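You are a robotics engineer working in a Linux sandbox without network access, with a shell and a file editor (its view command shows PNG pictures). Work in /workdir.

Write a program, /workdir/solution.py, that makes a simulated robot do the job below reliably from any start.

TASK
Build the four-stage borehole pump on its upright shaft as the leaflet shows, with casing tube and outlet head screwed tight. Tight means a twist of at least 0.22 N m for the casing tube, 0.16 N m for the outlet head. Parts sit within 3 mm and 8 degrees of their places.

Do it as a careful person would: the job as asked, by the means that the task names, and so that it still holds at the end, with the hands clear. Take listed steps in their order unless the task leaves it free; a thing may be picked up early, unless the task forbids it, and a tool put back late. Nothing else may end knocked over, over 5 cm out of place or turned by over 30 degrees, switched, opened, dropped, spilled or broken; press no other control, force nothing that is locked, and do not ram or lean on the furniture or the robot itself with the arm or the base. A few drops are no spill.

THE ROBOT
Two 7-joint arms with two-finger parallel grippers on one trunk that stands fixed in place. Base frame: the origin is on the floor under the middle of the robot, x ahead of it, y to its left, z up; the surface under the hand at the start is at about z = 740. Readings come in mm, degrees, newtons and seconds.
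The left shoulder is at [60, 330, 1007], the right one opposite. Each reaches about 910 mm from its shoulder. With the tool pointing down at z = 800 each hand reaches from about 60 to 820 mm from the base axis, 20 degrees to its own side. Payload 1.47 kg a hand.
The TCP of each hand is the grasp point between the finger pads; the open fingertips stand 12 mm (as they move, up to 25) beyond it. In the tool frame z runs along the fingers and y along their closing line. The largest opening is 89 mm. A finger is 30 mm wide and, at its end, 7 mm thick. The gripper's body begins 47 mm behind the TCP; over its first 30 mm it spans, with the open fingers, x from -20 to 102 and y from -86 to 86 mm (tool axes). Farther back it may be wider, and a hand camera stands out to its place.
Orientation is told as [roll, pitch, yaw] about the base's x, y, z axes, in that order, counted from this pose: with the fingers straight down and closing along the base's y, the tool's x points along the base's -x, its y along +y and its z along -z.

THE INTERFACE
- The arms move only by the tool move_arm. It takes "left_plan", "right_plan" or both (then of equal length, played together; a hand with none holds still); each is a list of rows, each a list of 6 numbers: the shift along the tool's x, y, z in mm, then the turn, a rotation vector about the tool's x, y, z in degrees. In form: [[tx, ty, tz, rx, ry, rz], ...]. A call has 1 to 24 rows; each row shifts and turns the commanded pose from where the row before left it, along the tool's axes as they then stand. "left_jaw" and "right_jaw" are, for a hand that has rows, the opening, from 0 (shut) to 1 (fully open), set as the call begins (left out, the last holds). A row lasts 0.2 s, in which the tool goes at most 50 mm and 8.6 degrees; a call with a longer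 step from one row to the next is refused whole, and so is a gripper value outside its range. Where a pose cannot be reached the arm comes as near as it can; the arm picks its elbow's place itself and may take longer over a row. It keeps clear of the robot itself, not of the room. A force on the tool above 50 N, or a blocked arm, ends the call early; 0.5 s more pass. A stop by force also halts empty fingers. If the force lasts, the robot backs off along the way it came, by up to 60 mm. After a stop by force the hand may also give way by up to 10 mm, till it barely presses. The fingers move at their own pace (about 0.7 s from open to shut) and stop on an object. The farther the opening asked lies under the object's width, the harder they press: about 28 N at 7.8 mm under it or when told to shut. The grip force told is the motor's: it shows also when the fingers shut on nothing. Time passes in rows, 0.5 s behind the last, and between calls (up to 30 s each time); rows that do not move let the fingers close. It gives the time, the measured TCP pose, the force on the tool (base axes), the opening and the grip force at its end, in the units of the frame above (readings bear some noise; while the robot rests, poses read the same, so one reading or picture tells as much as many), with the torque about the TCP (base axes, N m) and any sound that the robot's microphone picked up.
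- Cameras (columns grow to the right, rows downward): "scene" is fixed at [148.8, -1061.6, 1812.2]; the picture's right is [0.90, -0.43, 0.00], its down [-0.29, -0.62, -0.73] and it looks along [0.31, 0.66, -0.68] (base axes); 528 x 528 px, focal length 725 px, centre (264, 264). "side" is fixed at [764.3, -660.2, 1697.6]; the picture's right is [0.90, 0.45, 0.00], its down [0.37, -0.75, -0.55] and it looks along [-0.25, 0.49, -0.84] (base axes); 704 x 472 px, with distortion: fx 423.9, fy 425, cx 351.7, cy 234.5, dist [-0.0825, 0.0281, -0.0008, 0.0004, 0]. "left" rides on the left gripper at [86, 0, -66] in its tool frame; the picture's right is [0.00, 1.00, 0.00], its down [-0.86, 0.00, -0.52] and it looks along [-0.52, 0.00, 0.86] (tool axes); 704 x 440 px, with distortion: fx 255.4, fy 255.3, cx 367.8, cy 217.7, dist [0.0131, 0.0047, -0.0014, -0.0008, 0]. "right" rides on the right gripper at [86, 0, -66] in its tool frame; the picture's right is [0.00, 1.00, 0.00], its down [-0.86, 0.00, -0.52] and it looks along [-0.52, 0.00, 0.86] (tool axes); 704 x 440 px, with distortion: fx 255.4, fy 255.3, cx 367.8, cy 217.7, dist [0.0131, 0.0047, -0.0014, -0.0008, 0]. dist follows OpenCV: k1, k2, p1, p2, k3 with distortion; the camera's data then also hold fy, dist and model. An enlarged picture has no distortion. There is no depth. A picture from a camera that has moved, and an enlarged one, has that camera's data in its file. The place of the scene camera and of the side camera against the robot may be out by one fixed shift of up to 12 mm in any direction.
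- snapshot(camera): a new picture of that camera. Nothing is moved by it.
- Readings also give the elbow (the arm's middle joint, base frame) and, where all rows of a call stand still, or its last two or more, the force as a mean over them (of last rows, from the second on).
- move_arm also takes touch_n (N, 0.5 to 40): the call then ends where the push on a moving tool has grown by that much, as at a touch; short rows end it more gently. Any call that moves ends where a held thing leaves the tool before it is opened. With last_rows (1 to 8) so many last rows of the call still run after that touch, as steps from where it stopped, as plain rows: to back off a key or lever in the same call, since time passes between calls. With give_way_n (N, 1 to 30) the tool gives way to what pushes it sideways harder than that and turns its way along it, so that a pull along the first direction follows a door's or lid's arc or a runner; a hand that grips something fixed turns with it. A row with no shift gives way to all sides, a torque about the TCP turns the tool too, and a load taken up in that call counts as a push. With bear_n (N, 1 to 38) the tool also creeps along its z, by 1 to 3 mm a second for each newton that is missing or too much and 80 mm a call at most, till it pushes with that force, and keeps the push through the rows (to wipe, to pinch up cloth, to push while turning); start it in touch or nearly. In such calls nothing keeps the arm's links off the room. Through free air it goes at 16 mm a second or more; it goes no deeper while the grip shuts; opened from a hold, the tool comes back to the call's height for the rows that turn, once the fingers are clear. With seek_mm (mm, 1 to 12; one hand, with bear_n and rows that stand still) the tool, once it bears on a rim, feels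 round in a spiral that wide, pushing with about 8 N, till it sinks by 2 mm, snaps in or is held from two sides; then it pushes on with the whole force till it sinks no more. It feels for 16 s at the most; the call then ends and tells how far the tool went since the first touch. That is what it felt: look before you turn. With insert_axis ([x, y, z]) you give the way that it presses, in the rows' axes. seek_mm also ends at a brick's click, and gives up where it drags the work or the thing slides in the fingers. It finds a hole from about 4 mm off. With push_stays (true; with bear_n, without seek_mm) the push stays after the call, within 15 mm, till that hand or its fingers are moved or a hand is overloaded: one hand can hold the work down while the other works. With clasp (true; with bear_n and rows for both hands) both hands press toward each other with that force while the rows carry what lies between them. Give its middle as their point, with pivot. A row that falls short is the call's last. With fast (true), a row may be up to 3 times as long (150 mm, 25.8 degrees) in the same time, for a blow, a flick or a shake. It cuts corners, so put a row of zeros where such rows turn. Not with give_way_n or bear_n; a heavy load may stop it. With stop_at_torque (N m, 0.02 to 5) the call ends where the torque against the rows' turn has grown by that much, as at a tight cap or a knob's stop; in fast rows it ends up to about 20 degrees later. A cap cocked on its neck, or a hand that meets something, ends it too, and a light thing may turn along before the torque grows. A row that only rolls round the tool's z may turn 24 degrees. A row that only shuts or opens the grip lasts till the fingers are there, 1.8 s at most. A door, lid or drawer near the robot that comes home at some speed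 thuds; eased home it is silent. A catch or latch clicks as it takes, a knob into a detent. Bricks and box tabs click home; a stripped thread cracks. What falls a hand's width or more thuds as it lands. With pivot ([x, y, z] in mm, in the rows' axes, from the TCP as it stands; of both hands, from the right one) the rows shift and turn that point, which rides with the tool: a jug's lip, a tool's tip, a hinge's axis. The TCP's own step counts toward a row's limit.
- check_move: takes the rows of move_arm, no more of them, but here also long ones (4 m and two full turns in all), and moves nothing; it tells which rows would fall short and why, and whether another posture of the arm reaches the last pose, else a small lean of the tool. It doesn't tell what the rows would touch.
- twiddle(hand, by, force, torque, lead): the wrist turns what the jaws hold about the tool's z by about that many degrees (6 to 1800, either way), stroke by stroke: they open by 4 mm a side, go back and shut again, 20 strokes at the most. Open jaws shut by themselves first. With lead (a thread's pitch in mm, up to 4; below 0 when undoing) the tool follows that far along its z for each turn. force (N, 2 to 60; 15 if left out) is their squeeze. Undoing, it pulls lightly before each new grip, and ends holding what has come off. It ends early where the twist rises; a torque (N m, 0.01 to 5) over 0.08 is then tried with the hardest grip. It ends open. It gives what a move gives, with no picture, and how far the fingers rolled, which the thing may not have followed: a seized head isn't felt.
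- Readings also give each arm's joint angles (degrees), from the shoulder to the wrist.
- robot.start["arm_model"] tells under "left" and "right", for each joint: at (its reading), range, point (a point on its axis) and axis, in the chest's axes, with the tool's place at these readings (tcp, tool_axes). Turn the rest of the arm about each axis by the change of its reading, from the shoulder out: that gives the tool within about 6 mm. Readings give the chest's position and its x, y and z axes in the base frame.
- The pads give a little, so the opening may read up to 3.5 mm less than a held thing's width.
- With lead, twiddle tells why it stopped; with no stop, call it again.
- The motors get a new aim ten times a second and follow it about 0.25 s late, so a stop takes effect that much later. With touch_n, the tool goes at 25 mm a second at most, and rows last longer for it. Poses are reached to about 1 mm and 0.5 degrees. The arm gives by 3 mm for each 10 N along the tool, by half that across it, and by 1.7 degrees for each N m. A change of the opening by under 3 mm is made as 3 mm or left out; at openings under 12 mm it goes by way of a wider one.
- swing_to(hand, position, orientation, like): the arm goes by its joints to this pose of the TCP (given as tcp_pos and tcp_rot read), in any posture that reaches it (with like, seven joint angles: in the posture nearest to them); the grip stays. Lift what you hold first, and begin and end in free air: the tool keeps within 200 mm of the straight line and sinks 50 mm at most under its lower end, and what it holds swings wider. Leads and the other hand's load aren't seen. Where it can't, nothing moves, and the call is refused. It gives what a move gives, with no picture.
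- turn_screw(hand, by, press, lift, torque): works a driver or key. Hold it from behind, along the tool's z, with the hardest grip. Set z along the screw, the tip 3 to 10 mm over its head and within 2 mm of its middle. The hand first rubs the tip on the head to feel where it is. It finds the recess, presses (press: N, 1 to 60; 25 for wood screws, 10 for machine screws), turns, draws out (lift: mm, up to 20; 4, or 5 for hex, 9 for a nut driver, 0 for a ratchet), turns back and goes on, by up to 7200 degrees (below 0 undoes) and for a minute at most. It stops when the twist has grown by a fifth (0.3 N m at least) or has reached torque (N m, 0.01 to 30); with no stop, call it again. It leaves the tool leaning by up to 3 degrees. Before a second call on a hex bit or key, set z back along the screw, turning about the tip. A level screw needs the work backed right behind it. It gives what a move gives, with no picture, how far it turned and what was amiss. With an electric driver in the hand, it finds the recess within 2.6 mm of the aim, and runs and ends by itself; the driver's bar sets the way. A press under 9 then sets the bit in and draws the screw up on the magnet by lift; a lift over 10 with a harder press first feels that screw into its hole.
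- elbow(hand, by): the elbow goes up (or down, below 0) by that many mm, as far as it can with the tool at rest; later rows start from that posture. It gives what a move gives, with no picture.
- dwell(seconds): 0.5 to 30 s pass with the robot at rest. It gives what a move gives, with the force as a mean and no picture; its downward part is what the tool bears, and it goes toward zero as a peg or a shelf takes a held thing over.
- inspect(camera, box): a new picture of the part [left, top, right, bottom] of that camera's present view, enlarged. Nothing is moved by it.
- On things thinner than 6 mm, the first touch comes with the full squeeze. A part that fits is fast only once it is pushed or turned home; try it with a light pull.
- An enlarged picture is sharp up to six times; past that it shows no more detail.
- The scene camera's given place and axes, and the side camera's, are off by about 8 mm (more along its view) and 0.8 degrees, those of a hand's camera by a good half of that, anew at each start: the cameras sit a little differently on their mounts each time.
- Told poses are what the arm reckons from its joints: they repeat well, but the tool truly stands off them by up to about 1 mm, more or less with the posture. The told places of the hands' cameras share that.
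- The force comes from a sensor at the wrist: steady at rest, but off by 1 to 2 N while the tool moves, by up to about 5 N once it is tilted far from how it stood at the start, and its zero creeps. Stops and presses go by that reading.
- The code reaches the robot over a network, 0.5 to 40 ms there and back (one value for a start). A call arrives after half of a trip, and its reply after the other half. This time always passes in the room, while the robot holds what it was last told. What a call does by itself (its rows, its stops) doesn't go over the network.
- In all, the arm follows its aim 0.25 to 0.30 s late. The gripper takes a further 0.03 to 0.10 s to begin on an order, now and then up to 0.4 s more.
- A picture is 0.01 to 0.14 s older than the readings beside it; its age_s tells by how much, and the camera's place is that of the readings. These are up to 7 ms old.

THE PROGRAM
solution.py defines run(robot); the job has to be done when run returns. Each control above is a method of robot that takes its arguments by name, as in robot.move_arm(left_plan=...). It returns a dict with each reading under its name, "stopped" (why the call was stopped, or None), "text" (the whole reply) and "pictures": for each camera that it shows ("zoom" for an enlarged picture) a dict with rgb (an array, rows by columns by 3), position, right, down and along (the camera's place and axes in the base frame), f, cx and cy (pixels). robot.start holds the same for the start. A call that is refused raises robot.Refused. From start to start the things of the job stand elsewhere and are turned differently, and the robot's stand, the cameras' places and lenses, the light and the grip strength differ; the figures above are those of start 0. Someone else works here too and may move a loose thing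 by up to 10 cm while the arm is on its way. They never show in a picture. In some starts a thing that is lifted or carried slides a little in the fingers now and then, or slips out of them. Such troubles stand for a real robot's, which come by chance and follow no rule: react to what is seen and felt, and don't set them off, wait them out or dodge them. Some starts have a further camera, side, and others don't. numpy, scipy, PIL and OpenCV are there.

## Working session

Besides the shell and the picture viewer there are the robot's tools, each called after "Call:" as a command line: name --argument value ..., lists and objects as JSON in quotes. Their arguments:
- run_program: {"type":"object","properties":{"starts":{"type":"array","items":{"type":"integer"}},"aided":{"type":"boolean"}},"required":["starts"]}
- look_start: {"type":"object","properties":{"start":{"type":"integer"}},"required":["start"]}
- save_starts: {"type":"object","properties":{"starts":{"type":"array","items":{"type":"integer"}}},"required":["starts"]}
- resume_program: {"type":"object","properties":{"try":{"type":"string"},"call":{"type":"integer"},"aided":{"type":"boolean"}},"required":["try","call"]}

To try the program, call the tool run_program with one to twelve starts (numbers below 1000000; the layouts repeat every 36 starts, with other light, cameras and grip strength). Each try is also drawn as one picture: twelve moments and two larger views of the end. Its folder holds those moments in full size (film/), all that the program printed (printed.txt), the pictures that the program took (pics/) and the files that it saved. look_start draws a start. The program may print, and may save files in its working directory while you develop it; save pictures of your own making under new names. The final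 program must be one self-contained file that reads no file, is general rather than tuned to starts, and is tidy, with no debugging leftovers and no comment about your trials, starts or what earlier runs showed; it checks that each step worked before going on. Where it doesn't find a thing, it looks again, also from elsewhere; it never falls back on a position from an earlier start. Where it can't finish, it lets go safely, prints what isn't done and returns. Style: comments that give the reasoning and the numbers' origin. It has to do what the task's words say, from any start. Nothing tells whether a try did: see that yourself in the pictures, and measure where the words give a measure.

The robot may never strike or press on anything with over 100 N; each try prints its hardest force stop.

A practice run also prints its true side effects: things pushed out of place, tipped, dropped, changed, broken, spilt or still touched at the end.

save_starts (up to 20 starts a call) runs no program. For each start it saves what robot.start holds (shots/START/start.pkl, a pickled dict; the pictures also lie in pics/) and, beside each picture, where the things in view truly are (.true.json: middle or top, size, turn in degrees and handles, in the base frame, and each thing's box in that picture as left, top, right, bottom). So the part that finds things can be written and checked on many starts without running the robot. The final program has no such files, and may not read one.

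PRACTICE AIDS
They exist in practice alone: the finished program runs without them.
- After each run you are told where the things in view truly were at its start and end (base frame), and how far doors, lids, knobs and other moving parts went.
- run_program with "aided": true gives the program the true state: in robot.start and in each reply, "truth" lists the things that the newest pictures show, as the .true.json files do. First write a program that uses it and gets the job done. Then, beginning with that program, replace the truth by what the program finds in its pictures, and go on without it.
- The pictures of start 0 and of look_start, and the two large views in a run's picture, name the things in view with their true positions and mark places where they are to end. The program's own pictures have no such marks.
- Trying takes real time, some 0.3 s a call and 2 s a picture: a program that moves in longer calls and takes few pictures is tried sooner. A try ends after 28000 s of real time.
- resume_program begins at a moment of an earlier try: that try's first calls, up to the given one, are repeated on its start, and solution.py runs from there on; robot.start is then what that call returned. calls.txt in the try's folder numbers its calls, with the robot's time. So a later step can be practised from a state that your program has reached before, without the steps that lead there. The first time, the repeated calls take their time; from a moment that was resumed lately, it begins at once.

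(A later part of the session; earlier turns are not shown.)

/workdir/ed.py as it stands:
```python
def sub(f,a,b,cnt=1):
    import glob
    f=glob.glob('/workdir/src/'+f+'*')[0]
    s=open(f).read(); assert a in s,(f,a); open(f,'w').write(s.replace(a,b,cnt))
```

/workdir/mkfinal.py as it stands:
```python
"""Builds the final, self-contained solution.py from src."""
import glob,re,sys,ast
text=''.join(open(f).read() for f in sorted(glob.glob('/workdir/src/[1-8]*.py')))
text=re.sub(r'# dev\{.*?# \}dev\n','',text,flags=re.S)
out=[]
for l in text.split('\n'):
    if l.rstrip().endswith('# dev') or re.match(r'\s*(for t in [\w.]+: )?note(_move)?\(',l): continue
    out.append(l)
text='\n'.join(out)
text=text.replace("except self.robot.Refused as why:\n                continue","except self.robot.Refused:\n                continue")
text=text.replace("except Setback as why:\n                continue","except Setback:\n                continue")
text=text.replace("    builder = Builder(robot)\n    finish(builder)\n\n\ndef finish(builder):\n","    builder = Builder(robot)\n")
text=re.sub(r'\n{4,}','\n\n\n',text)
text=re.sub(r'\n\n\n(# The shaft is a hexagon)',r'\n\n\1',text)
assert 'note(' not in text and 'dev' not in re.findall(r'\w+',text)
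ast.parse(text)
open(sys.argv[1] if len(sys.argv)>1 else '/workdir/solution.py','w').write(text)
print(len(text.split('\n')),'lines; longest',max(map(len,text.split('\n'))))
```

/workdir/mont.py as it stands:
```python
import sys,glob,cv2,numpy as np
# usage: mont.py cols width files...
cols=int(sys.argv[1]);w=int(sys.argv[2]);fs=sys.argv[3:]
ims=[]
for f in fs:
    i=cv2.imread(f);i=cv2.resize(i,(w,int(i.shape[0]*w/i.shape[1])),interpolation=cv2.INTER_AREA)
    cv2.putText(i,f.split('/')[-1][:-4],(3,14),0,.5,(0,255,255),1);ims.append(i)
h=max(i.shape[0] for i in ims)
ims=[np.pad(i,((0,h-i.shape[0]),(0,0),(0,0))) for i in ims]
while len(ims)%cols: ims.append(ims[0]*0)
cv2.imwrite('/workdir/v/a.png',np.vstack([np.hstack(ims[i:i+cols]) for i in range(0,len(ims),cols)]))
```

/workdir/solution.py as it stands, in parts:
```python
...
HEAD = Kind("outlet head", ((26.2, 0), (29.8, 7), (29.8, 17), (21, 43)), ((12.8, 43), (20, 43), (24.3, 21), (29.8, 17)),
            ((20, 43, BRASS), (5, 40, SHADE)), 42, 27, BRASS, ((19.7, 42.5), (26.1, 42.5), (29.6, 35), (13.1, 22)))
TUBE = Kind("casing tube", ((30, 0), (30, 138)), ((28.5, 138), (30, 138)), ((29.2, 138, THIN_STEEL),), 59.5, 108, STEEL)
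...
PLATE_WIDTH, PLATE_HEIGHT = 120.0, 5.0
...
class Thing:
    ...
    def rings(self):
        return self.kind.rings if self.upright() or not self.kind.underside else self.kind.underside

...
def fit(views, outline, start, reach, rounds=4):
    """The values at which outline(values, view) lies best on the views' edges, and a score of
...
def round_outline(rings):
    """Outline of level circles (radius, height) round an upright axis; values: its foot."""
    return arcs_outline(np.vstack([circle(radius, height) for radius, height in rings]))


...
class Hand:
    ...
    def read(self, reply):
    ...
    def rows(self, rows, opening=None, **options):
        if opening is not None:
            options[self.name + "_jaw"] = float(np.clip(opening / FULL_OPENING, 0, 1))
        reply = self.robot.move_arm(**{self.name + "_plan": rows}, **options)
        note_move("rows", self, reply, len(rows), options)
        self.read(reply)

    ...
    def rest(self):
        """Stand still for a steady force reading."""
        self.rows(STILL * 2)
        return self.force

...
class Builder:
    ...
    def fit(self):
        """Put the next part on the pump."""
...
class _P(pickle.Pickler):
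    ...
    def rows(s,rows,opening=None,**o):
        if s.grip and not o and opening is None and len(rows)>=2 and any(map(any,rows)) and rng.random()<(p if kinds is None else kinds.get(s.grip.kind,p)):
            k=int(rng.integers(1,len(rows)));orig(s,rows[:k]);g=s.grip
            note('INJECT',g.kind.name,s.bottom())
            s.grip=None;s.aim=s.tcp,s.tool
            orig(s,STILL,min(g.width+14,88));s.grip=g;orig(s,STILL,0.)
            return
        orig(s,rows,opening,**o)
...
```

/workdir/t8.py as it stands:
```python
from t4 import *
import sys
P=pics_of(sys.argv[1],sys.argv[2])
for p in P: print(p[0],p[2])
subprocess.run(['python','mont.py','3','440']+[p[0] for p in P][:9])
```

Call:
run_program --starts '[20,21,22,23,24,25]'

```text
start 20: the program ran to its end; ended at 790 s after 423 calls; force stops 0; side effects: none; picture: runs/064_start20/film.png
truly, at the start (base frame, mm): strainer ring middle [413.0, 58.0, 753.0], turned 99.0 degrees; thrust spacer middle [407.0, -10.0, 746.0], turned 52.0 degrees; stage cup middle [681.0, 58.0, 748.0], turned 27.0 degrees; stage impeller middle [324.0, -336.0, 750.0], turned 148.0 degrees; stage diffuser middle [549.0, -317.0, 746.0], turned 25.0 degrees; stage cup middle [668.0, -163.0, 748.0], turned 22.0 degrees; stage impeller middle [748.0, -238.0, 750.0], turned 152.0 degrees; stage diffuser middle [414.0, -211.0, 746.0], turned -54.0 degrees; stage cup middle [516.0, 131.0, 748.0], turned -73.0 degrees; stage impeller middle [414.0, -111.0, 750.0], turned 173.0 degrees; stage diffuser middle [691.0, -516.0, 746.0], turned 11.0 degrees; stage cup middle [601.0, 111.0, 748.0], turned 179.0 degrees; stage impeller middle [506.0, -405.0, 750.0], turned -21.0 degrees; stage diffuser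 middle [674.0, -336.0, 746.0], turned 33.0 degrees; bearing sleeve middle [420.0, 117.0, 745.0], turned 19.0 degrees; bearing spider middle [657.0, -23.0, 749.0], turned -89.0 degrees
truly, at the end (base frame, mm): strainer ring middle [566.0, -110.0, 775.0], turned 79.0 degrees; thrust spacer middle [566.0, -110.0, 794.0], turned 52.0 degrees; stage cup middle [565.0, -110.0, 805.0], turned 7.0 degrees; stage impeller middle [565.0, -110.0, 811.0], turned 150.0 degrees; stage diffuser middle [565.0, -110.0, 838.0], turned 54.0 degrees; stage cup middle [565.0, -111.0, 871.0], turned 21.0 degrees; stage impeller middle [565.0, -110.0, 833.0], turned -150.0 degrees; stage diffuser middle [566.0, -110.0, 860.0], turned -24.0 degrees; stage cup middle [566.0, -110.0, 849.0], turned -93.0 degrees; stage impeller middle [565.0, -110.0, 855.0], turned -150.0 degrees; stage diffuser middle [566.0, -110.0, 816.0], turned 41.0 degrees; stage cup middle [566.0, -110.0, 827.0], turned 170.0 degrees; stage impeller middle [565.0, -110.0, 877.0], turned 30.0 degrees; stage diffuser middle [565.0, -110.0, 881.0], turned 42.0 degrees; bearing sleeve middle [565.0, -110.0, 893.0], turned -12.0 degrees; bearing spider middle [565.0, -110.0, 894.0], turned -90.0 degrees
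The pump is built; casing tube and outlet head are tight.

start 21: the program ran to its end; ended at 813 s after 434 calls; force stops 0; side effects: none; picture: runs/064_start21/film.png
truly, at the start (base frame, mm): strainer ring middle [717.0, 35.0, 753.0], turned -29.0 degrees; thrust spacer middle [635.0, 51.0, 746.0], turned 56.0 degrees; stage cup middle [562.0, -22.0, 748.0], turned 158.0 degrees; stage impeller middle [538.0, -209.0, 750.0], turned 5.0 degrees; stage diffuser middle [611.0, -197.0, 746.0], turned -106.0 degrees; stage cup middle [636.0, 246.0, 748.0], turned 144.0 degrees; stage impeller middle [619.0, -325.0, 750.0], turned -18.0 degrees; stage diffuser middle [749.0, -109.0, 746.0], turned 145.0 degrees; stage cup middle [449.0, -28.0, 748.0], turned -101.0 degrees; stage impeller middle [813.0, -357.0, 750.0], turned 42.0 degrees; stage diffuser middle [295.0, -281.0, 746.0], turned 94.0 degrees; stage cup middle [301.0, 119.0, 748.0], turned -30.0 degrees; stage impeller middle [403.0, -183.0, 750.0], turned 104.0 degrees; stage diffuser middle [522.0, -353.0, 746.0], turned 117.0 degrees; bearing sleeve middle [639.0, -89.0, 745.0], turned 141.0 degrees; bearing spider middle [498.0, 91.0, 749.0], turned 67.0 degrees
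truly, at the end (base frame, mm): strainer ring middle [565.0, -111.0, 775.0], turned -49.0 degrees; thrust spacer middle [566.0, -110.0, 794.0], turned 37.0 degrees; stage cup middle [565.0, -110.0, 827.0], turned 158.0 degrees; stage impeller middle [565.0, -110.0, 833.0], turned 29.0 degrees; stage diffuser middle [565.0, -110.0, 881.0], turned -116.0 degrees; stage cup middle [565.0, -110.0, 805.0], turned 144.0 degrees; stage impeller middle [565.0, -110.0, 877.0], turned -30.0 degrees; stage diffuser middle [565.0, -110.0, 816.0], turned 154.0 degrees; stage cup middle [566.0, -110.0, 849.0], turned -101.0 degrees; stage impeller middle [565.0, -110.0, 811.0], turned 30.0 degrees; stage diffuser middle [566.0, -110.0, 838.0], turned 124.0 degrees; stage cup middle [565.0, -110.0, 871.0], turned -80.0 degrees; stage impeller middle [565.0, -110.0, 855.0], turned 89.0 degrees; stage diffuser middle [566.0, -110.0, 860.0], turned 117.0 degrees; bearing sleeve middle [565.0, -110.0, 893.0], turned 147.0 degrees; bearing spider middle [566.0, -110.0, 894.0], turned 68.0 degrees
The pump is built; casing tube and outlet head are tight.

start 22: the program ran to its end; ended at 1269 s after 545 calls; force stops 0; side effects: none; picture: runs/064_start22/film.png
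truly, at the start (base frame, mm): strainer ring middle [473.0, 194.0, 753.0], turned 139.0 degrees; thrust spacer middle [480.0, -33.0, 746.0], turned 73.0 degrees; stage cup middle [567.0, 215.0, 748.0], turned 110.0 degrees; stage impeller middle [513.0, 89.0, 750.0], turned 165.0 degrees; stage diffuser middle [441.0, -144.0, 746.0], turned -90.0 degrees; stage cup middle [773.0, -71.0, 748.0], turned -22.0 degrees; stage impeller middle [710.0, 51.0, 750.0], turned -146.0 degrees; stage diffuser middle [440.0, -229.0, 746.0], turned 108.0 degrees; stage cup middle [621.0, 319.0, 748.0], turned 76.0 degrees; stage impeller middle [804.0, 9.0, 750.0], turned 79.0 degrees; stage diffuser middle [532.0, -129.0, 746.0], turned -90.0 degrees; stage cup middle [495.0, 302.0, 748.0], turned -110.0 degrees; stage impeller middle [507.0, -371.0, 750.0], turned 27.0 degrees; stage diffuser middle [641.0, -66.0, 746.0], turned 121.0 degrees; bearing sleeve middle [826.0, 217.0, 745.0], turned 114.0 degrees; bearing spider middle [578.0, 424.0, 749.0], turned 109.0 degrees
truly, at the end (base frame, mm): strainer ring middle [616.0, 40.0, 775.0], turned 116.0 degrees; thrust spacer middle [615.0, 39.0, 794.0], turned 73.0 degrees; stage cup middle [615.0, 40.0, 849.0], turned 101.0 degrees; stage impeller middle [615.0, 40.0, 855.0], turned 150.0 degrees; stage diffuser middle [615.0, 40.0, 882.0], turned 71.0 degrees; stage cup middle [615.0, 40.0, 827.0], turned -1.0 degrees; stage impeller middle [615.0, 40.0, 833.0], turned -150.0 degrees; stage diffuser middle [615.0, 41.0, 838.0], turned 130.0 degrees; stage cup middle [615.0, 40.0, 871.0], turned 71.0 degrees; stage impeller middle [615.0, 40.0, 811.0], turned 30.0 degrees; stage diffuser middle [615.0, 40.0, 860.0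], turned -79.0 degrees; stage cup middle [615.0, 40.0, 805.0], turned -120.0 degrees; stage impeller middle [615.0, 40.0, 877.0], turned 30.0 degrees; stage diffuser middle [615.0, 40.0, 816.0], turned 132.0 degrees; bearing sleeve middle [615.0, 40.0, 893.0], turned 121.0 degrees; bearing spider middle [615.0, 40.0, 894.0], turned -169.0 degrees
fit the strainer ring: it is not where it was
The head finds no thread, so the tube is upside down
The pump is built; casing tube and outlet head are tight.

start 23: the program ran to its end; ended at 1274 s after 563 calls; force stops 0; side effects: none; picture: runs/064_start23/film.png
truly, at the start (base frame, mm): strainer ring middle [753.0, 47.0, 753.0], turned -143.0 degrees; thrust spacer middle [842.0, 112.0, 746.0], turned -178.0 degrees; stage cup middle [734.0, -64.0, 748.0], turned -146.0 degrees; stage impeller middle [622.0, -140.0, 750.0], turned -17.0 degrees; stage diffuser middle [594.0, -329.0, 746.0], turned 24.0 degrees; stage cup middle [649.0, 388.0, 748.0], turned 68.0 degrees; stage impeller middle [905.0, -272.0, 750.0], turned -92.0 degrees; stage diffuser middle [449.0, -288.0, 746.0], turned -106.0 degrees; stage cup middle [568.0, 337.0, 748.0], turned 94.0 degrees; stage impeller middle [555.0, -230.0, 750.0], turned 43.0 degrees; stage diffuser middle [521.0, -46.0, 746.0], turned 72.0 degrees; stage cup middle [559.0, 135.0, 748.0], turned -30.0 degrees; stage impeller middle [762.0, -208.0, 750.0], turned 56.0 degrees; stage diffuser middle [741.0, -295.0, 746.0], turned 103.0 degrees; bearing sleeve middle [522.0, 237.0, 745.0], turned 58.0 degrees; bearing spider middle [378.0, 166.0, 749.0], turned 9.0 degrees
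truly, at the end (base frame, mm): strainer ring middle [615.0, -10.0, 775.0], turned -123.0 degrees; thrust spacer middle [615.0, -10.0, 794.0], turned 151.0 degrees; stage cup middle [615.0, -10.0, 805.0], turned -125.0 degrees; stage impeller middle [615.0, -10.0, 833.0], turned 30.0 degrees; stage diffuser middle [615.0, -10.0, 860.0], turned 65.0 degrees; stage cup middle [615.0, -10.0, 849.0], turned 38.0 degrees; stage impeller middle [615.0, -10.0, 877.0], turned -90.0 degrees; stage diffuser middle [615.0, -10.0, 816.0], turned -86.0 degrees; stage cup middle [615.0, -10.0, 871.0], turned 75.0 degrees; stage impeller middle [615.0, -10.0, 811.0], turned 90.0 degrees; stage diffuser middle [616.0, -10.0, 881.0], turned 63.0 degrees; stage cup middle [615.0, -10.0, 827.0], turned -40.0 degrees; stage impeller middle [615.0, -10.0, 855.0], turned 90.0 degrees; stage diffuser middle [615.0, -10.0, 838.0], turned 133.0 degrees; bearing sleeve middle [616.0, -10.0, 893.0], turned 41.0 degrees; bearing spider middle [615.0, -10.0, 894.0], turned -37.0 degrees
fit the casing tube: it is not where it was
The head finds no thread, so the tube is upside down
The pump is built; casing tube and outlet head are tight.

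start 24: the program ran to its end; ended at 911 s after 527 calls; force stops 0; side effects: none; picture: runs/064_start24/film.png
truly, at the start (base frame, mm): strainer ring middle [677.0, 9.0, 753.0], turned -175.0 degrees; thrust spacer middle [658.0, -173.0, 746.0], turned 106.0 degrees; stage cup middle [450.0, -66.0, 748.0], turned 129.0 degrees; stage impeller middle [755.0, -247.0, 750.0], turned 175.0 degrees; stage diffuser middle [482.0, -348.0, 746.0], turned -19.0 degrees; stage cup middle [575.0, 248.0, 748.0], turned 178.0 degrees; stage impeller middle [575.0, -459.0, 750.0], turned 130.0 degrees; stage diffuser middle [847.0, -343.0, 746.0], turned 103.0 degrees; stage cup middle [570.0, 27.0, 748.0], turned 133.0 degrees; stage impeller middle [711.0, -180.0, 750.0], turned -72.0 degrees; stage diffuser middle [688.0, -83.0, 746.0], turned 32.0 degrees; stage cup middle [542.0, 133.0, 748.0], turned -119.0 degrees; stage impeller middle [414.0, -232.0, 750.0], turned -36.0 degrees; stage diffuser middle [436.0, -516.0, 746.0], turned -177.0 degrees; bearing sleeve middle [477.0, 24.0, 745.0], turned 71.0 degrees; bearing spider middle [761.0, 41.0, 749.0], turned 0.0 degrees
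truly, at the end (base frame, mm): strainer ring middle [566.0, -110.0, 775.0], turned 175.0 degrees; thrust spacer middle [565.0, -110.0, 794.0], turned 117.0 degrees; stage cup middle [565.0, -111.0, 871.0], turned 129.0 degrees; stage impeller middle [565.0, -110.0, 811.0], turned -150.0 degrees; stage diffuser middle [565.0, -111.0, 838.0], turned -10.0 degrees; stage cup middle [565.0, -110.0, 805.0], turned 179.0 degrees; stage impeller middle [565.0, -110.0, 877.0], turned -150.0 degrees; stage diffuser middle [565.0, -110.0, 816.0], turned 140.0 degrees; stage cup middle [565.0, -111.0, 849.0], turned 133.0 degrees; stage impeller middle [565.0, -110.0, 833.0], turned -90.0 degrees; stage diffuser middle [565.0, -111.0, 860.0], turned 22.0 degrees; stage cup middle [565.0, -111.0, 827.0], turned -139.0 degrees; stage impeller middle [565.0, -110.0, 855.0], turned -30.0 degrees; stage diffuser middle [565.0, -110.0, 881.0], turned -167.0 degrees; bearing sleeve middle [565.0, -111.0, 893.0], turned 55.0 degrees; bearing spider middle [565.0, -110.0, 894.0], turned -20.0 degrees
fit the outlet head: it slipped out of the fingers
The pump is built; casing tube and outlet head are tight.

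start 25: the program ran to its end; ended at 824 s after 454 calls; force stops 0; side effects: none; picture: runs/064_start25/film.png
truly, at the start (base frame, mm): strainer ring middle [662.0, 340.0, 753.0], turned 30.0 degrees; thrust spacer middle [690.0, 203.0, 746.0], turned 178.0 degrees; stage cup middle [537.0, 108.0, 748.0], turned -36.0 degrees; stage impeller middle [807.0, 180.0, 750.0], turned -28.0 degrees; stage diffuser middle [489.0, -240.0, 746.0], turned 95.0 degrees; stage cup middle [782.0, 293.0, 748.0], turned -81.0 degrees; stage impeller middle [747.0, -169.0, 750.0], turned 11.0 degrees; stage diffuser middle [488.0, -72.0, 746.0], turned -80.0 degrees; stage cup middle [569.0, 315.0, 748.0], turned 60.0 degrees; stage impeller middle [708.0, -349.0, 750.0], turned 152.0 degrees; stage diffuser middle [753.0, -26.0, 746.0], turned 70.0 degrees; stage cup middle [530.0, 212.0, 748.0], turned -155.0 degrees; stage impeller middle [630.0, -76.0, 750.0], turned 58.0 degrees; stage diffuser middle [836.0, -274.0, 746.0], turned 114.0 degrees; bearing sleeve middle [750.0, 497.0, 745.0], turned 24.0 degrees; bearing spider middle [860.0, 97.0, 749.0], turned 70.0 degrees
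truly, at the end (base frame, mm): strainer ring middle [665.0, 89.0, 775.0], turned 9.0 degrees; thrust spacer middle [666.0, 89.0, 794.0], turned 168.0 degrees; stage cup middle [666.0, 90.0, 871.0], turned -33.0 degrees; stage impeller middle [665.0, 90.0, 811.0], turned -30.0 degrees; stage diffuser middle [665.0, 90.0, 838.0], turned 130.0 degrees; stage cup middle [666.0, 90.0, 805.0], turned -90.0 degrees; stage impeller middle [665.0, 90.0, 833.0], turned 30.0 degrees; stage diffuser middle [665.0, 90.0, 860.0], turned -60.0 degrees; stage cup middle [666.0, 90.0, 849.0], turned 59.0 degrees; stage impeller middle [665.0, 90.0, 877.0], turned 150.0 degrees; stage diffuser middle [666.0, 90.0, 816.0], turned 91.0 degrees; stage cup middle [665.0, 90.0, 827.0], turned -166.0 degrees; stage impeller middle [665.0, 90.0, 855.0], turned 90.0 degrees; stage diffuser middle [665.0, 90.0, 882.0], turned 154.0 degrees; bearing sleeve middle [665.0, 90.0, 893.0], turned -5.0 degrees; bearing spider middle [665.0, 90.0, 894.0], turned 51.0 degrees
fit the stage cup: it is not where it was
The pump is built; casing tube and outlet head are tight.
```

```bash
cd /workdir; grep -B22 "SETBACK" runs/064_start23/log.txt | cut -c1-190; for s in 20 21 22 23 24 25; do echo == $s; grep -A60 "TAKE valve seat" runs/064_start$s/log.txt | grep "PUT\|placed" | head -4 | tr '\n' ';'; echo; grep "PUT casing\|PUT outlet\|SCREWED" runs/064_start$s/log.txt | cut -c1-60 | tr '\n' ';'; echo; done
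```

```text
  turned by 0.85
  located [-0.81, 0.44, 0.0] 0.5 True
  picture right [804.31, -414.52, 770.0] 110
  rows right 361 538.4 4 {'right_jaw': 0.8558558558558559} tcp [786.5, -441.3, 852.1] err [-0.04, -0.26, 0.04] j [-30, 57, 20, 62, 28, 55, -91] F [-0.3, -0.7, 0.1] w 76.3  
  picture right [804.31, -414.52, 770.0] 94.0
  turned by 0.71
  located [0.05, -0.2, 0.0] 0.42 True
  rows right 363 542.1 2 {'touch_n': 6.0} tcp [786.9, -441.3, 777.7] err [0.31, -0.06, 0.64] j [-29, 64, 20, 62, 28, 50, -95] F [0.1, -0.7, 0.5] w 76.3  
  rows right 364 543.8 1 {'right_jaw': 0.0} tcp [786.8, -441.3, 777.3] err [0.21, -0.06, 0.24] j [-29, 64, 20, 62, 28, 50, -95] F [-0.1, -0.4, 0.4] w 59.7  
  shut 59.7
SET DOWN casing tube 3.09 [580.0, -240.0, 740.0] 75.0 [-0.0, -0.0, 1.0]
  rows right 365 545.3 2 {} tcp [785.8, -440.8, 850.6] err [-0.79, 0.44, -1.7] j [-30, 56, 20, 63, 27, 55, -90] F [-0.4, -0.6, -3.3] w 59.7  
  rows right 366 548.6 12 {} tcp [584.9, -233.5, 916.2] err [0.87, 0.41, 0.34] j [26, 55, -6, 50, -24, 116, -38] F [-0.5, 0.0, -2.1] w 59.7  
  rows right 367 552.7 3 {'touch_n': 6.0} tcp [584.7, -234.1, 839.8] err [0.67, -0.19, 20.94] j [25, 58, -5, 56, -23, 108, -34] F [-0.2, 0.0, -2.1] w 59.7 TOUCH 
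  stood [0.66, -0.11, -1.16]
  rows right 368 553.9 1 {'right_jaw': 1.0} tcp [584.7, -234.3, 839.7] err [0.0, -0.2, -0.1] j [25, 58, -5, 56, -23, 108, -34] F [-0.3, 0.0, 0.5] w 88.7  
  rows right 369 555.0 3 {} tcp [584.1, -233.6, 930.7] err [-0.6, 0.5, -0.16] j [26, 54, -6, 49, -25, 118, -39] F [-0.5, -0.2, 0.2] w 88.7  
TAKE casing tube [580.66, -240.11, 740.0] [0.0, 0.0, 1.0] left heading -90.0 lean 44.0 75.5 0.29
  swing right 370 558.0 0.37 tcp [379.7, -449.7, 1100.1] err [-0.3, 0.3, 0.1] j [-20, -39, 0, 134, 0, 70, 0] F [-0.3, -0.4, -0.1] w 88.7  
  swing left 371 561.2 1.2 tcp [580.8, -233.9, 1079.0] err [0.14, 0.33, 0.25] j [30, 43, 18, 55, 25, 56, -59] F [1.5, 1.5, -0.3] w 88.7  
  picture left [580.66, -240.11, 878.0] 46
  located [-7.7, 6.44, 0.0] 0.03 False
SETBACK fit the casing tube it is not where it was
== 20
PUT valve seat 160.3 0.29;  placed [0.04, -0.7, 0.0] 0.85;PUT poppet 164.0 0.42;  placed [-0.07, 1.04, 0.0] 0.96;
PUT casing tube 51.6 0.41;SCREWED casing tube 1018.0 the twist at the wrist rose to th;PUT outlet head 178.6 0.69;SCREWED outlet head 1062.0 the twist at the wrist rose to th;
== 21
PUT valve seat 160.3 0.3;  placed [0.67, -0.11, 0.0] 0.87;PUT poppet 164.0 0.35;  placed [0.0, 0.04, 0.0] 0.97;
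PUT casing tube 51.6 0.51;SCREWED casing tube 1072.0 the twist at the wrist rose to th;PUT outlet head 178.6 0.7;SCREWED outlet head 1063.0 the twist at the wrist rose to th;
== 22
PUT valve seat 160.3 -0.01;  placed [0.96, -0.33, 0.0] 0.85;PUT poppet 164.0 0.45;  placed [1.07, -0.44, 0.0] 0.95;
PUT casing tube 51.6 0.42;SCREWED casing tube 1019.0 the twist at the wrist rose to th;PUT outlet head 178.6 -3.69;SCREWED casing tube 2160.0 None;PUT casing tube 51.6 1.11;SCREWED casing tube 1018.0 the twist at the wrist rose to th;PUT outlet head 178.6 0.49;SCREWED outlet head 1019.0 the twist at the wrist rose to th;
== 23
PUT valve seat 160.3 0.42;  placed [0.11, -0.07, 0.0] 0.83;PUT poppet 164.0 0.01;  placed [0.67, 0.41, 0.0] 0.96;
PUT casing tube 51.6 0.72;SCREWED casing tube 1020.0 the twist at the wrist rose to th;PUT outlet head 178.6 -4.04;SCREWED casing tube 1610.0 it has come off its thread and is;PUT casing tube 51.6 1.15;SCREWED casing tube 1072.0 the twist at the wrist rose to th;PUT outlet head 178.6 0.73;SCREWED outlet head 1063.0 the twist at the wrist rose to th;
== 24
PUT valve seat 160.3 0.97;  placed [-0.3, -0.63, 0.0] 0.85;PUT poppet 164.0 0.31;  placed [-0.22, -0.89, 0.0] 0.94;
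PUT casing tube 51.6 1.11;SCREWED casing tube 1021.0 the twist at the wrist rose to th;PUT outlet head 178.6 1.92;SCREWED outlet head 1087.0 the twist at the wrist rose to th;
== 25
PUT valve seat 160.3 1.1;  placed [0.37, -0.41, 0.0] 0.83;PUT poppet 164.0 0.09;  placed [0.63, 0.11, 0.0] 0.95;
PUT casing tube 51.6 0.82;SCREWED casing tube 1019.0 the twist at the wrist rose to th;PUT outlet head 178.6 0.7;SCREWED outlet head 1019.0 the twist at the wrist rose to th;
```

```bash
cd /workdir; grep -A200 "SETBACK" runs/064_start23/log.txt | grep -m3 "casing tube \["; python t8.py runs/064_start23 'located \[-7.7'; cp v/a.png v/b.png; ls runs/064_start20/film; python - <<'E'
import cv2,glob,numpy as np
ims=[]
for s in range(20,26):
    f=cv2.imread(f'/workdir/runs/064_start{s}/film.png');ims.append(cv2.resize(f[600:,:640],(440,275)))
cv2.imwrite('/workdir/v/a.png',np.vstack([np.hstack(ims[:3]),np.hstack(ims[3:])]))
E
```

```text
  ignored casing tube [619.99, -16.51, 745.0] 0.62
  lying casing tube [582.12, -230.32, 56.43, 0.62] [251.24, 14.66, 90.52, 0.33]
    casing tube [582.12, -230.32, 740.0] 0.62 [0.55, 0.83, 0.0]
runs/064_start23/pics/414_zoom.png located [-7.7, 6.44, 0.0] 0.03 False
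00_0s.png
01_23s.png
02_73s.png
03_102s.png
04_132s.png
05_173s.png
06_234s.png
07_295s.png
08_364s.png
09_451s.png
10_638s.png
11_790s.png
```

View /workdir/v/a.png

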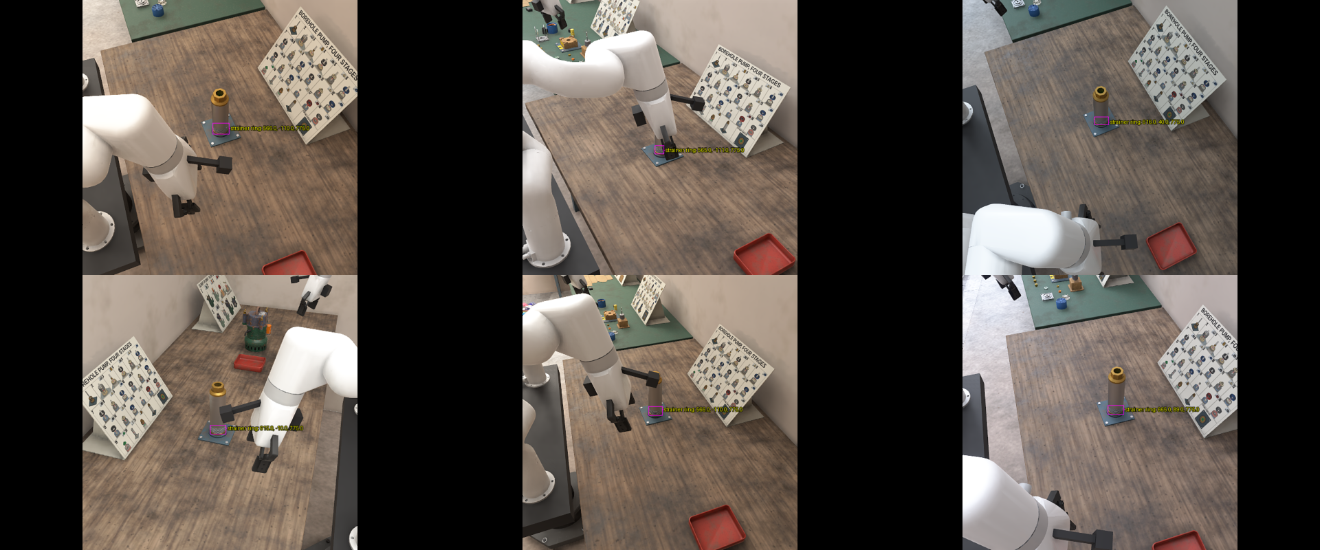

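```bash
cd /workdir; python mkfinal.py before.py; python - <<'E'
from ed import sub
sub('12','''# Colours as ranges of lightness, red over green and blue over green, against the wood's.
''','''# Colours as ranges of lightness, red over green and blue over green, as logarithms against the
# wood's. They are read off pictures, and are wide enough for both lit and shaded faces.
''')
sub('12','''# The shaft is a hexagon with a tapered tip; the impellers' bores are hexagons, too.
''','''# The shaft is a hexagon with a tapered tip; the impellers' bores are hexagons, too. These measures,
# and those of the plate and the leaflet, are also taken from pictures.
''')
sub('12','''PLATE_WIDTH, PLATE_HEIGHT = 120.0, 5.0
''','''PLATE_WIDTH, PLATE_HEIGHT = 120.0, 5.0
LEAFLET_WIDTH, LEAFLET_HEIGHT, LEAFLET_LEAN = 420.0, 270.0, 30.0
''')
sub('12','''# The leaflet's steps, with the height above the bench at which each part's foot comes to rest.
# Tube and head rest on their threads there, and go 4 mm lower as they are screwed down.
''','''# The leaflet's steps, with the height above the bench at which each part's foot comes to rest, as
# measured by touch; a stage is 22 mm high. Tube and head rest on their threads there.
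''')
sub('12','''LEAFLET_WIDTH, LEAFLET_HEIGHT, LEAFLET_LEAN = 420.0, 270.0, 30.0
TIGHT = {TUBE: 0.22, HEAD: 0.16}              # N m, from the task
THREAD_LEAD, THREAD_TRAVEL = 1.5, 4.3
''','''TIGHT = {TUBE: 0.22, HEAD: 0.16}              # N m, from the task
THREAD_LEAD, THREAD_TRAVEL = 1.5, 4.3         # both threads go down by this much in just under three turns
''')
sub('20','''WRIST_TO_TCP = 247.0
''','''WRIST_TO_TCP = 247.0    # along the tool's z, from the arm's model
''')
sub('25','''FULL_OPENING = 88.8
FINGER_HALF_WIDTH = 15.0
''','''FULL_OPENING = 88.8     # as the open gripper reads
FINGER_HALF_WIDTH = 15.0
''')
sub('25','''    """Balls (x, y, z, radius in the tool's frame) that wrap the hand; the fingers' come first."""
''','''    """Balls (x, y, z, radius in the tool's frame) that wrap the hand, after its stated sizes and
    pictures of it; the fingers' come first."""
''')
sub('30','''CAMERA_ON_TOOL = np.array([86.0, 0.0, -66.0])
''','''CAMERA_ON_TOOL = np.array([86.0, 0.0, -66.0])     # place and direction of view, from the task
''')
sub('30','''        count = int(max(1, np.ceil(np.linalg.norm(tcp - start) / 40), np.ceil(np.linalg.norm(spin) / 8)))
''','''        # A row may go 50 mm and 8.6 degrees at most, and a call has up to 24 rows.
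        count = int(max(1, np.ceil(np.linalg.norm(tcp - start) / 40), np.ceil(np.linalg.norm(spin) / 8)))
''')
sub('30','''        """Go straight to a pose through free air, and see that it is reached."""
''','''        """Go straight to a pose through free air, and see that it is reached: the arm is good to 1 mm."""
''')
sub('50','''    else:
        foot, score = fit([view], round_outline(thing.rings()), thing.foot, (reach, reach, 0))
        there = score > 0.5
''','''    else:
        # Rings score 0.7 or more and bare wood next to nothing; a lying part's outline is fainter.
        foot, score = fit([view], round_outline(thing.rings()), thing.foot, (reach, reach, 0))
        there = score > 0.5
''')
sub('55','''            if fitting.cost > 15 and not moved:
''','''            # A grasp with room to spare costs under 5, one with the fingers all but touching 30.
            if fitting.cost > 15 and not moved:
''')
E
python mkfinal.py; python - <<'E'
import ast
def strip(p):
    t=ast.parse(open(p).read())
    for n in ast.walk(t):
        if isinstance(n,(ast.FunctionDef,ast.ClassDef,ast.Module)) and ast.get_docstring(n): n.body=n.body[1:]
    return sorted(ast.dump(n) for n in t.body)
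print(strip('/workdir/before.py')==strip('/workdir/solution.py'))
E
cp solution.py final_v6.py; cp -r src src_v6; sed -n '68,205p' solution.py
```

```text
1805 lines; longest 120
1811 lines; longest 120
True
    x, z = ahead * np.cos(t) + UP * np.sin(t), ahead * np.sin(t) - UP * np.cos(t)
    return np.stack([x, np.cross(z, x), z], -1)


def at_height(point, z):
    return np.array([point[0], point[1], z], float)


# --------------------------------------------------------------------- parts

# Colours as ranges of lightness, red over green and blue over green, as logarithms against the
# wood's. They are read off pictures, and are wide enough for both lit and shaded faces.
WOOD = (-1.0, 0.35), (-0.13, 0.13), (-0.13, 0.15)
BLUE = (-0.6, 0.6), (-1.2, -0.25), (0.25, 1.0)
RED = (-0.7, 0.5), (0.2, 1.3), (-0.3, 0.3)
GREEN = (-0.5, 0.6), (-1.6, -0.35), (-0.7, -0.05)
BRASS = (-0.7, 0.9), (-0.2, 0.35), (-1.0, -0.07)
WHITE = (0.25, 1.2), (-0.25, 0.05), (-0.06, 0.25)
IVORY = (0.25, 1.2), (-0.25, 0.05), (-0.2, 0.25)
GREY = (-0.1, 0.9), (-0.25, 0.05), (0.0, 0.25)
BLACK = (-1.8, -0.1), (-0.25, 0.0), (0.04, 0.25)
GLOSSY_BLACK = (-1.8, 0.2), (-0.25, 0.05), (0.0, 0.25)
SHADE = (-2.5, 0.1), (-0.25, 0.3), (-0.7, 0.25)
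SLATE = (-0.7, 0.4), (-0.5, -0.1), (0.1, 0.4)
STEEL = (0.15, 1.5), (-0.3, 0.0), (0.0, 0.3)
THIN_STEEL = (-0.3, 1.5), (-0.3, 0.02), (0.02, 0.3)


@dataclass(frozen=True, eq=False)
class Kind:
    """A kind of round part. Measures are in mm, from pictures; heights count from its foot."""
    name: str
    profile: tuple      # corners (radius, height) of the convex shape that wraps it, from its foot up
    rings: tuple        # round edges (radius, height) that show from above, the clearest first
    bands: tuple        # (radius, height, colour) of places that tell it from the other kinds
    width: float = 0    # across the wall by which it is held for fitting
    low: float = 0      # the lowest that a finger's corner then comes
    side: tuple = ()    # its colour when it has fallen over
    underside: tuple = ()       # round edges that show when it stands on its head, if they are others

    @cached_property
    def radius(self):
        return max(radius for radius, _ in self.profile)

    @cached_property
    def height(self):
        return self.profile[-1][1]

    def core(self):
        """A height that it fills however it lies, so that all views agree on the colour there."""
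        return 1.3 * min(self.radius, self.height / 2)

    def ends_alike(self):
        return len(self.profile) == 2

    def wall(self):
        """The heights between which it is widest."""
        return np.array([height for radius, height in self.profile if radius == self.radius])

    def reach(self, cosine):
        """How far it reaches from its middle in a direction at this cosine to its axis."""
        sine = np.sqrt(max(1 - cosine ** 2, 0))
        return max(radius * sine + (height - self.height / 2) * cosine for radius, height in self.profile)

    def toppled(self, heading):
        """Its axis when it has fallen over: it then lies on the last stretch of its profile."""
        wider, higher = np.subtract(self.profile[-1], self.profile[-2])
        return unit(higher * level(heading) + wider * UP)


STRAINER = Kind("strainer ring", ((29.5, 0), (29.5, 26)), ((28.2, 26), (29.6, 26)),
                ((28.85, 26, THIN_STEEL), (18, 0, SHADE)), 59, 15, STEEL)
SPACER = Kind("thrust spacer", ((8.3, 0), (8.3, 12)), ((6.2, 11.5), (8.3, 11.5)),
              ((7.3, 11.5, BRASS), (2, 6, SHADE)), 16.5, 2.5, BRASS)
CUP = Kind("stage cup", ((22, 0), (27, 3), (27, 15.5)), ((24.1, 15), (27, 15), (9.5, 3)),
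           ((25.5, 15, GLOSSY_BLACK),), 54, 4.5, BLACK, ((27, 12.2), (23.8, 12.2), (22, 15), (11.7, 15)))
IMPELLER = Kind("stage impeller", ((5.6, 0), (21.5, 0), (21.5, 8), (8.2, 21)), ((21.5, 7.7), (12, 8), (5.4, 21)),
                ((15, 8, WHITE), (19.5, 8, WHITE)), 16.5, 11, IVORY)
DIFFUSER = Kind("stage diffuser", ((22, 0), (27, 3), (27, 11.5)), ((24, 11.3), (27, 11.3), (8.9, 3.8)),
                ((25.5, 11.3, BLUE),), 54, 4, BLUE, ((27, 8), (23.7, 8), (21.9, 11), (10.8, 11), (9, 8)))
SLEEVE = Kind("bearing sleeve", ((8.1, 0), (8.1, 11)), ((6, 11), (8.1, 11)),
              ((7, 11, WHITE), (2, 6, SHADE)), 16, 2.5, WHITE)
SPIDER = Kind("bearing spider", ((22, 0), (27, 3), (27, 18.5)), ((24, 18.5), (27, 18.5), (12.5, 14), (8.6, 14)),
              ((25.5, 18.5, RED),), 54, 5, RED, ((27, 15), (23.7, 15), (21, 17.5), (12.5, 16)))
SEAT = Kind("valve seat", ((22, 0), (27, 3), (27, 12.5)), ((23.8, 12.5), (27, 12.5), (19, 10.5), (11.8, 7.5)),
            ((25.5, 12.5, GREY), (15, 9, GREY)), 54, 4, STEEL,
            ((27, 9.5), (23.8, 9.5), (21.9, 12.5), (13.6, 12.5), (11.8, 9.5)))
POPPET = Kind("poppet", ((10.5, 0), (17.5, 7), (17.5, 8.5), (6, 21)), ((17.5, 8.5), (5.1, 21)),
              ((12, 8.5, GREEN),), 12, 12, GREEN)
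HEAD = Kind("outlet head", ((26.2, 0), (29.8, 7), (29.8, 17), (21, 43)), ((12.8, 43), (20, 43), (24.3, 21), (29.8, 17)),
            ((20, 43, BRASS), (5, 40, SHADE)), 42, 27, BRASS, ((19.7, 42.5), (26.1, 42.5), (29.6, 35), (13.1, 22)))
TUBE = Kind("casing tube", ((30, 0), (30, 138)), ((28.5, 138), (30, 138)), ((29.2, 138, THIN_STEEL),), 59.5, 108, STEEL)
BASE = Kind("pump base", ((62, 0), (62, 60)), ((24, 60), (26.5, 60)), ((15, 48, BRASS), (50, 8, SLATE)))

# The shaft is a hexagon with a tapered tip; the impellers' bores are hexagons, too. These measures,
# and those of the plate and the leaflet, are also taken from pictures.
SHAFT_TOP, SHAFT_RADIUS = 157.0, 6.0
TIP_APOTHEM, BORE_APOTHEM = 2.65, 5.35
PLATE_WIDTH, PLATE_HEIGHT = 120.0, 5.0
LEAFLET_WIDTH, LEAFLET_HEIGHT, LEAFLET_LEAN = 420.0, 270.0, 30.0

# The leaflet's steps, with the height above the bench at which each part's foot comes to rest, as
# measured by touch; a stage is 22 mm high. Tube and head rest on their threads there.
STEPS = [(STRAINER, 22.0), (SPACER, 48.0),
         *((kind, first + 22 * stage) for stage in range(4)
           for kind, first in ((CUP, 57.2), (IMPELLER, 60.0), (DIFFUSER, 69.8))),
         (SLEEVE, 147.4), (SPIDER, 144.5), (SEAT, 160.3), (POPPET, 164.0), (TUBE, 51.6), (HEAD, 178.6)]
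TIGHT = {TUBE: 0.22, HEAD: 0.16}              # N m, from the task
THREAD_LEAD, THREAD_TRAVEL = 1.5, 4.3         # both threads go down by this much in just under three turns


@dataclass(eq=False)
class Thing:
    """A part on the bench."""
    kind: Kind
    foot: np.ndarray                          # the point under its middle
    axis: np.ndarray = field(default_factory=UP.copy)     # the way that its own top faces
    score: float = 1.0
    sure: bool = False                        # whether it is known which end of the axis is the top

    def upright(self):
        return self.axis[2] > 0.9

    def lies(self):
        return abs(self.axis[2]) < 0.9

    def middle(self):
        return self.foot + self.kind.reach(-self.axis[2]) * UP

    def top(self):
        return self.middle()[2] + self.kind.reach(self.axis[2]) - BENCH

    def length(self):
        """As seen from above, along the way that its axis heads."""
        return 2 * max(self.kind.reach(sign * np.hypot(*self.axis[:2])) for sign in (1, -1))

    def extent(self):
        return max(self.kind.radius, self.length() / 2)
```

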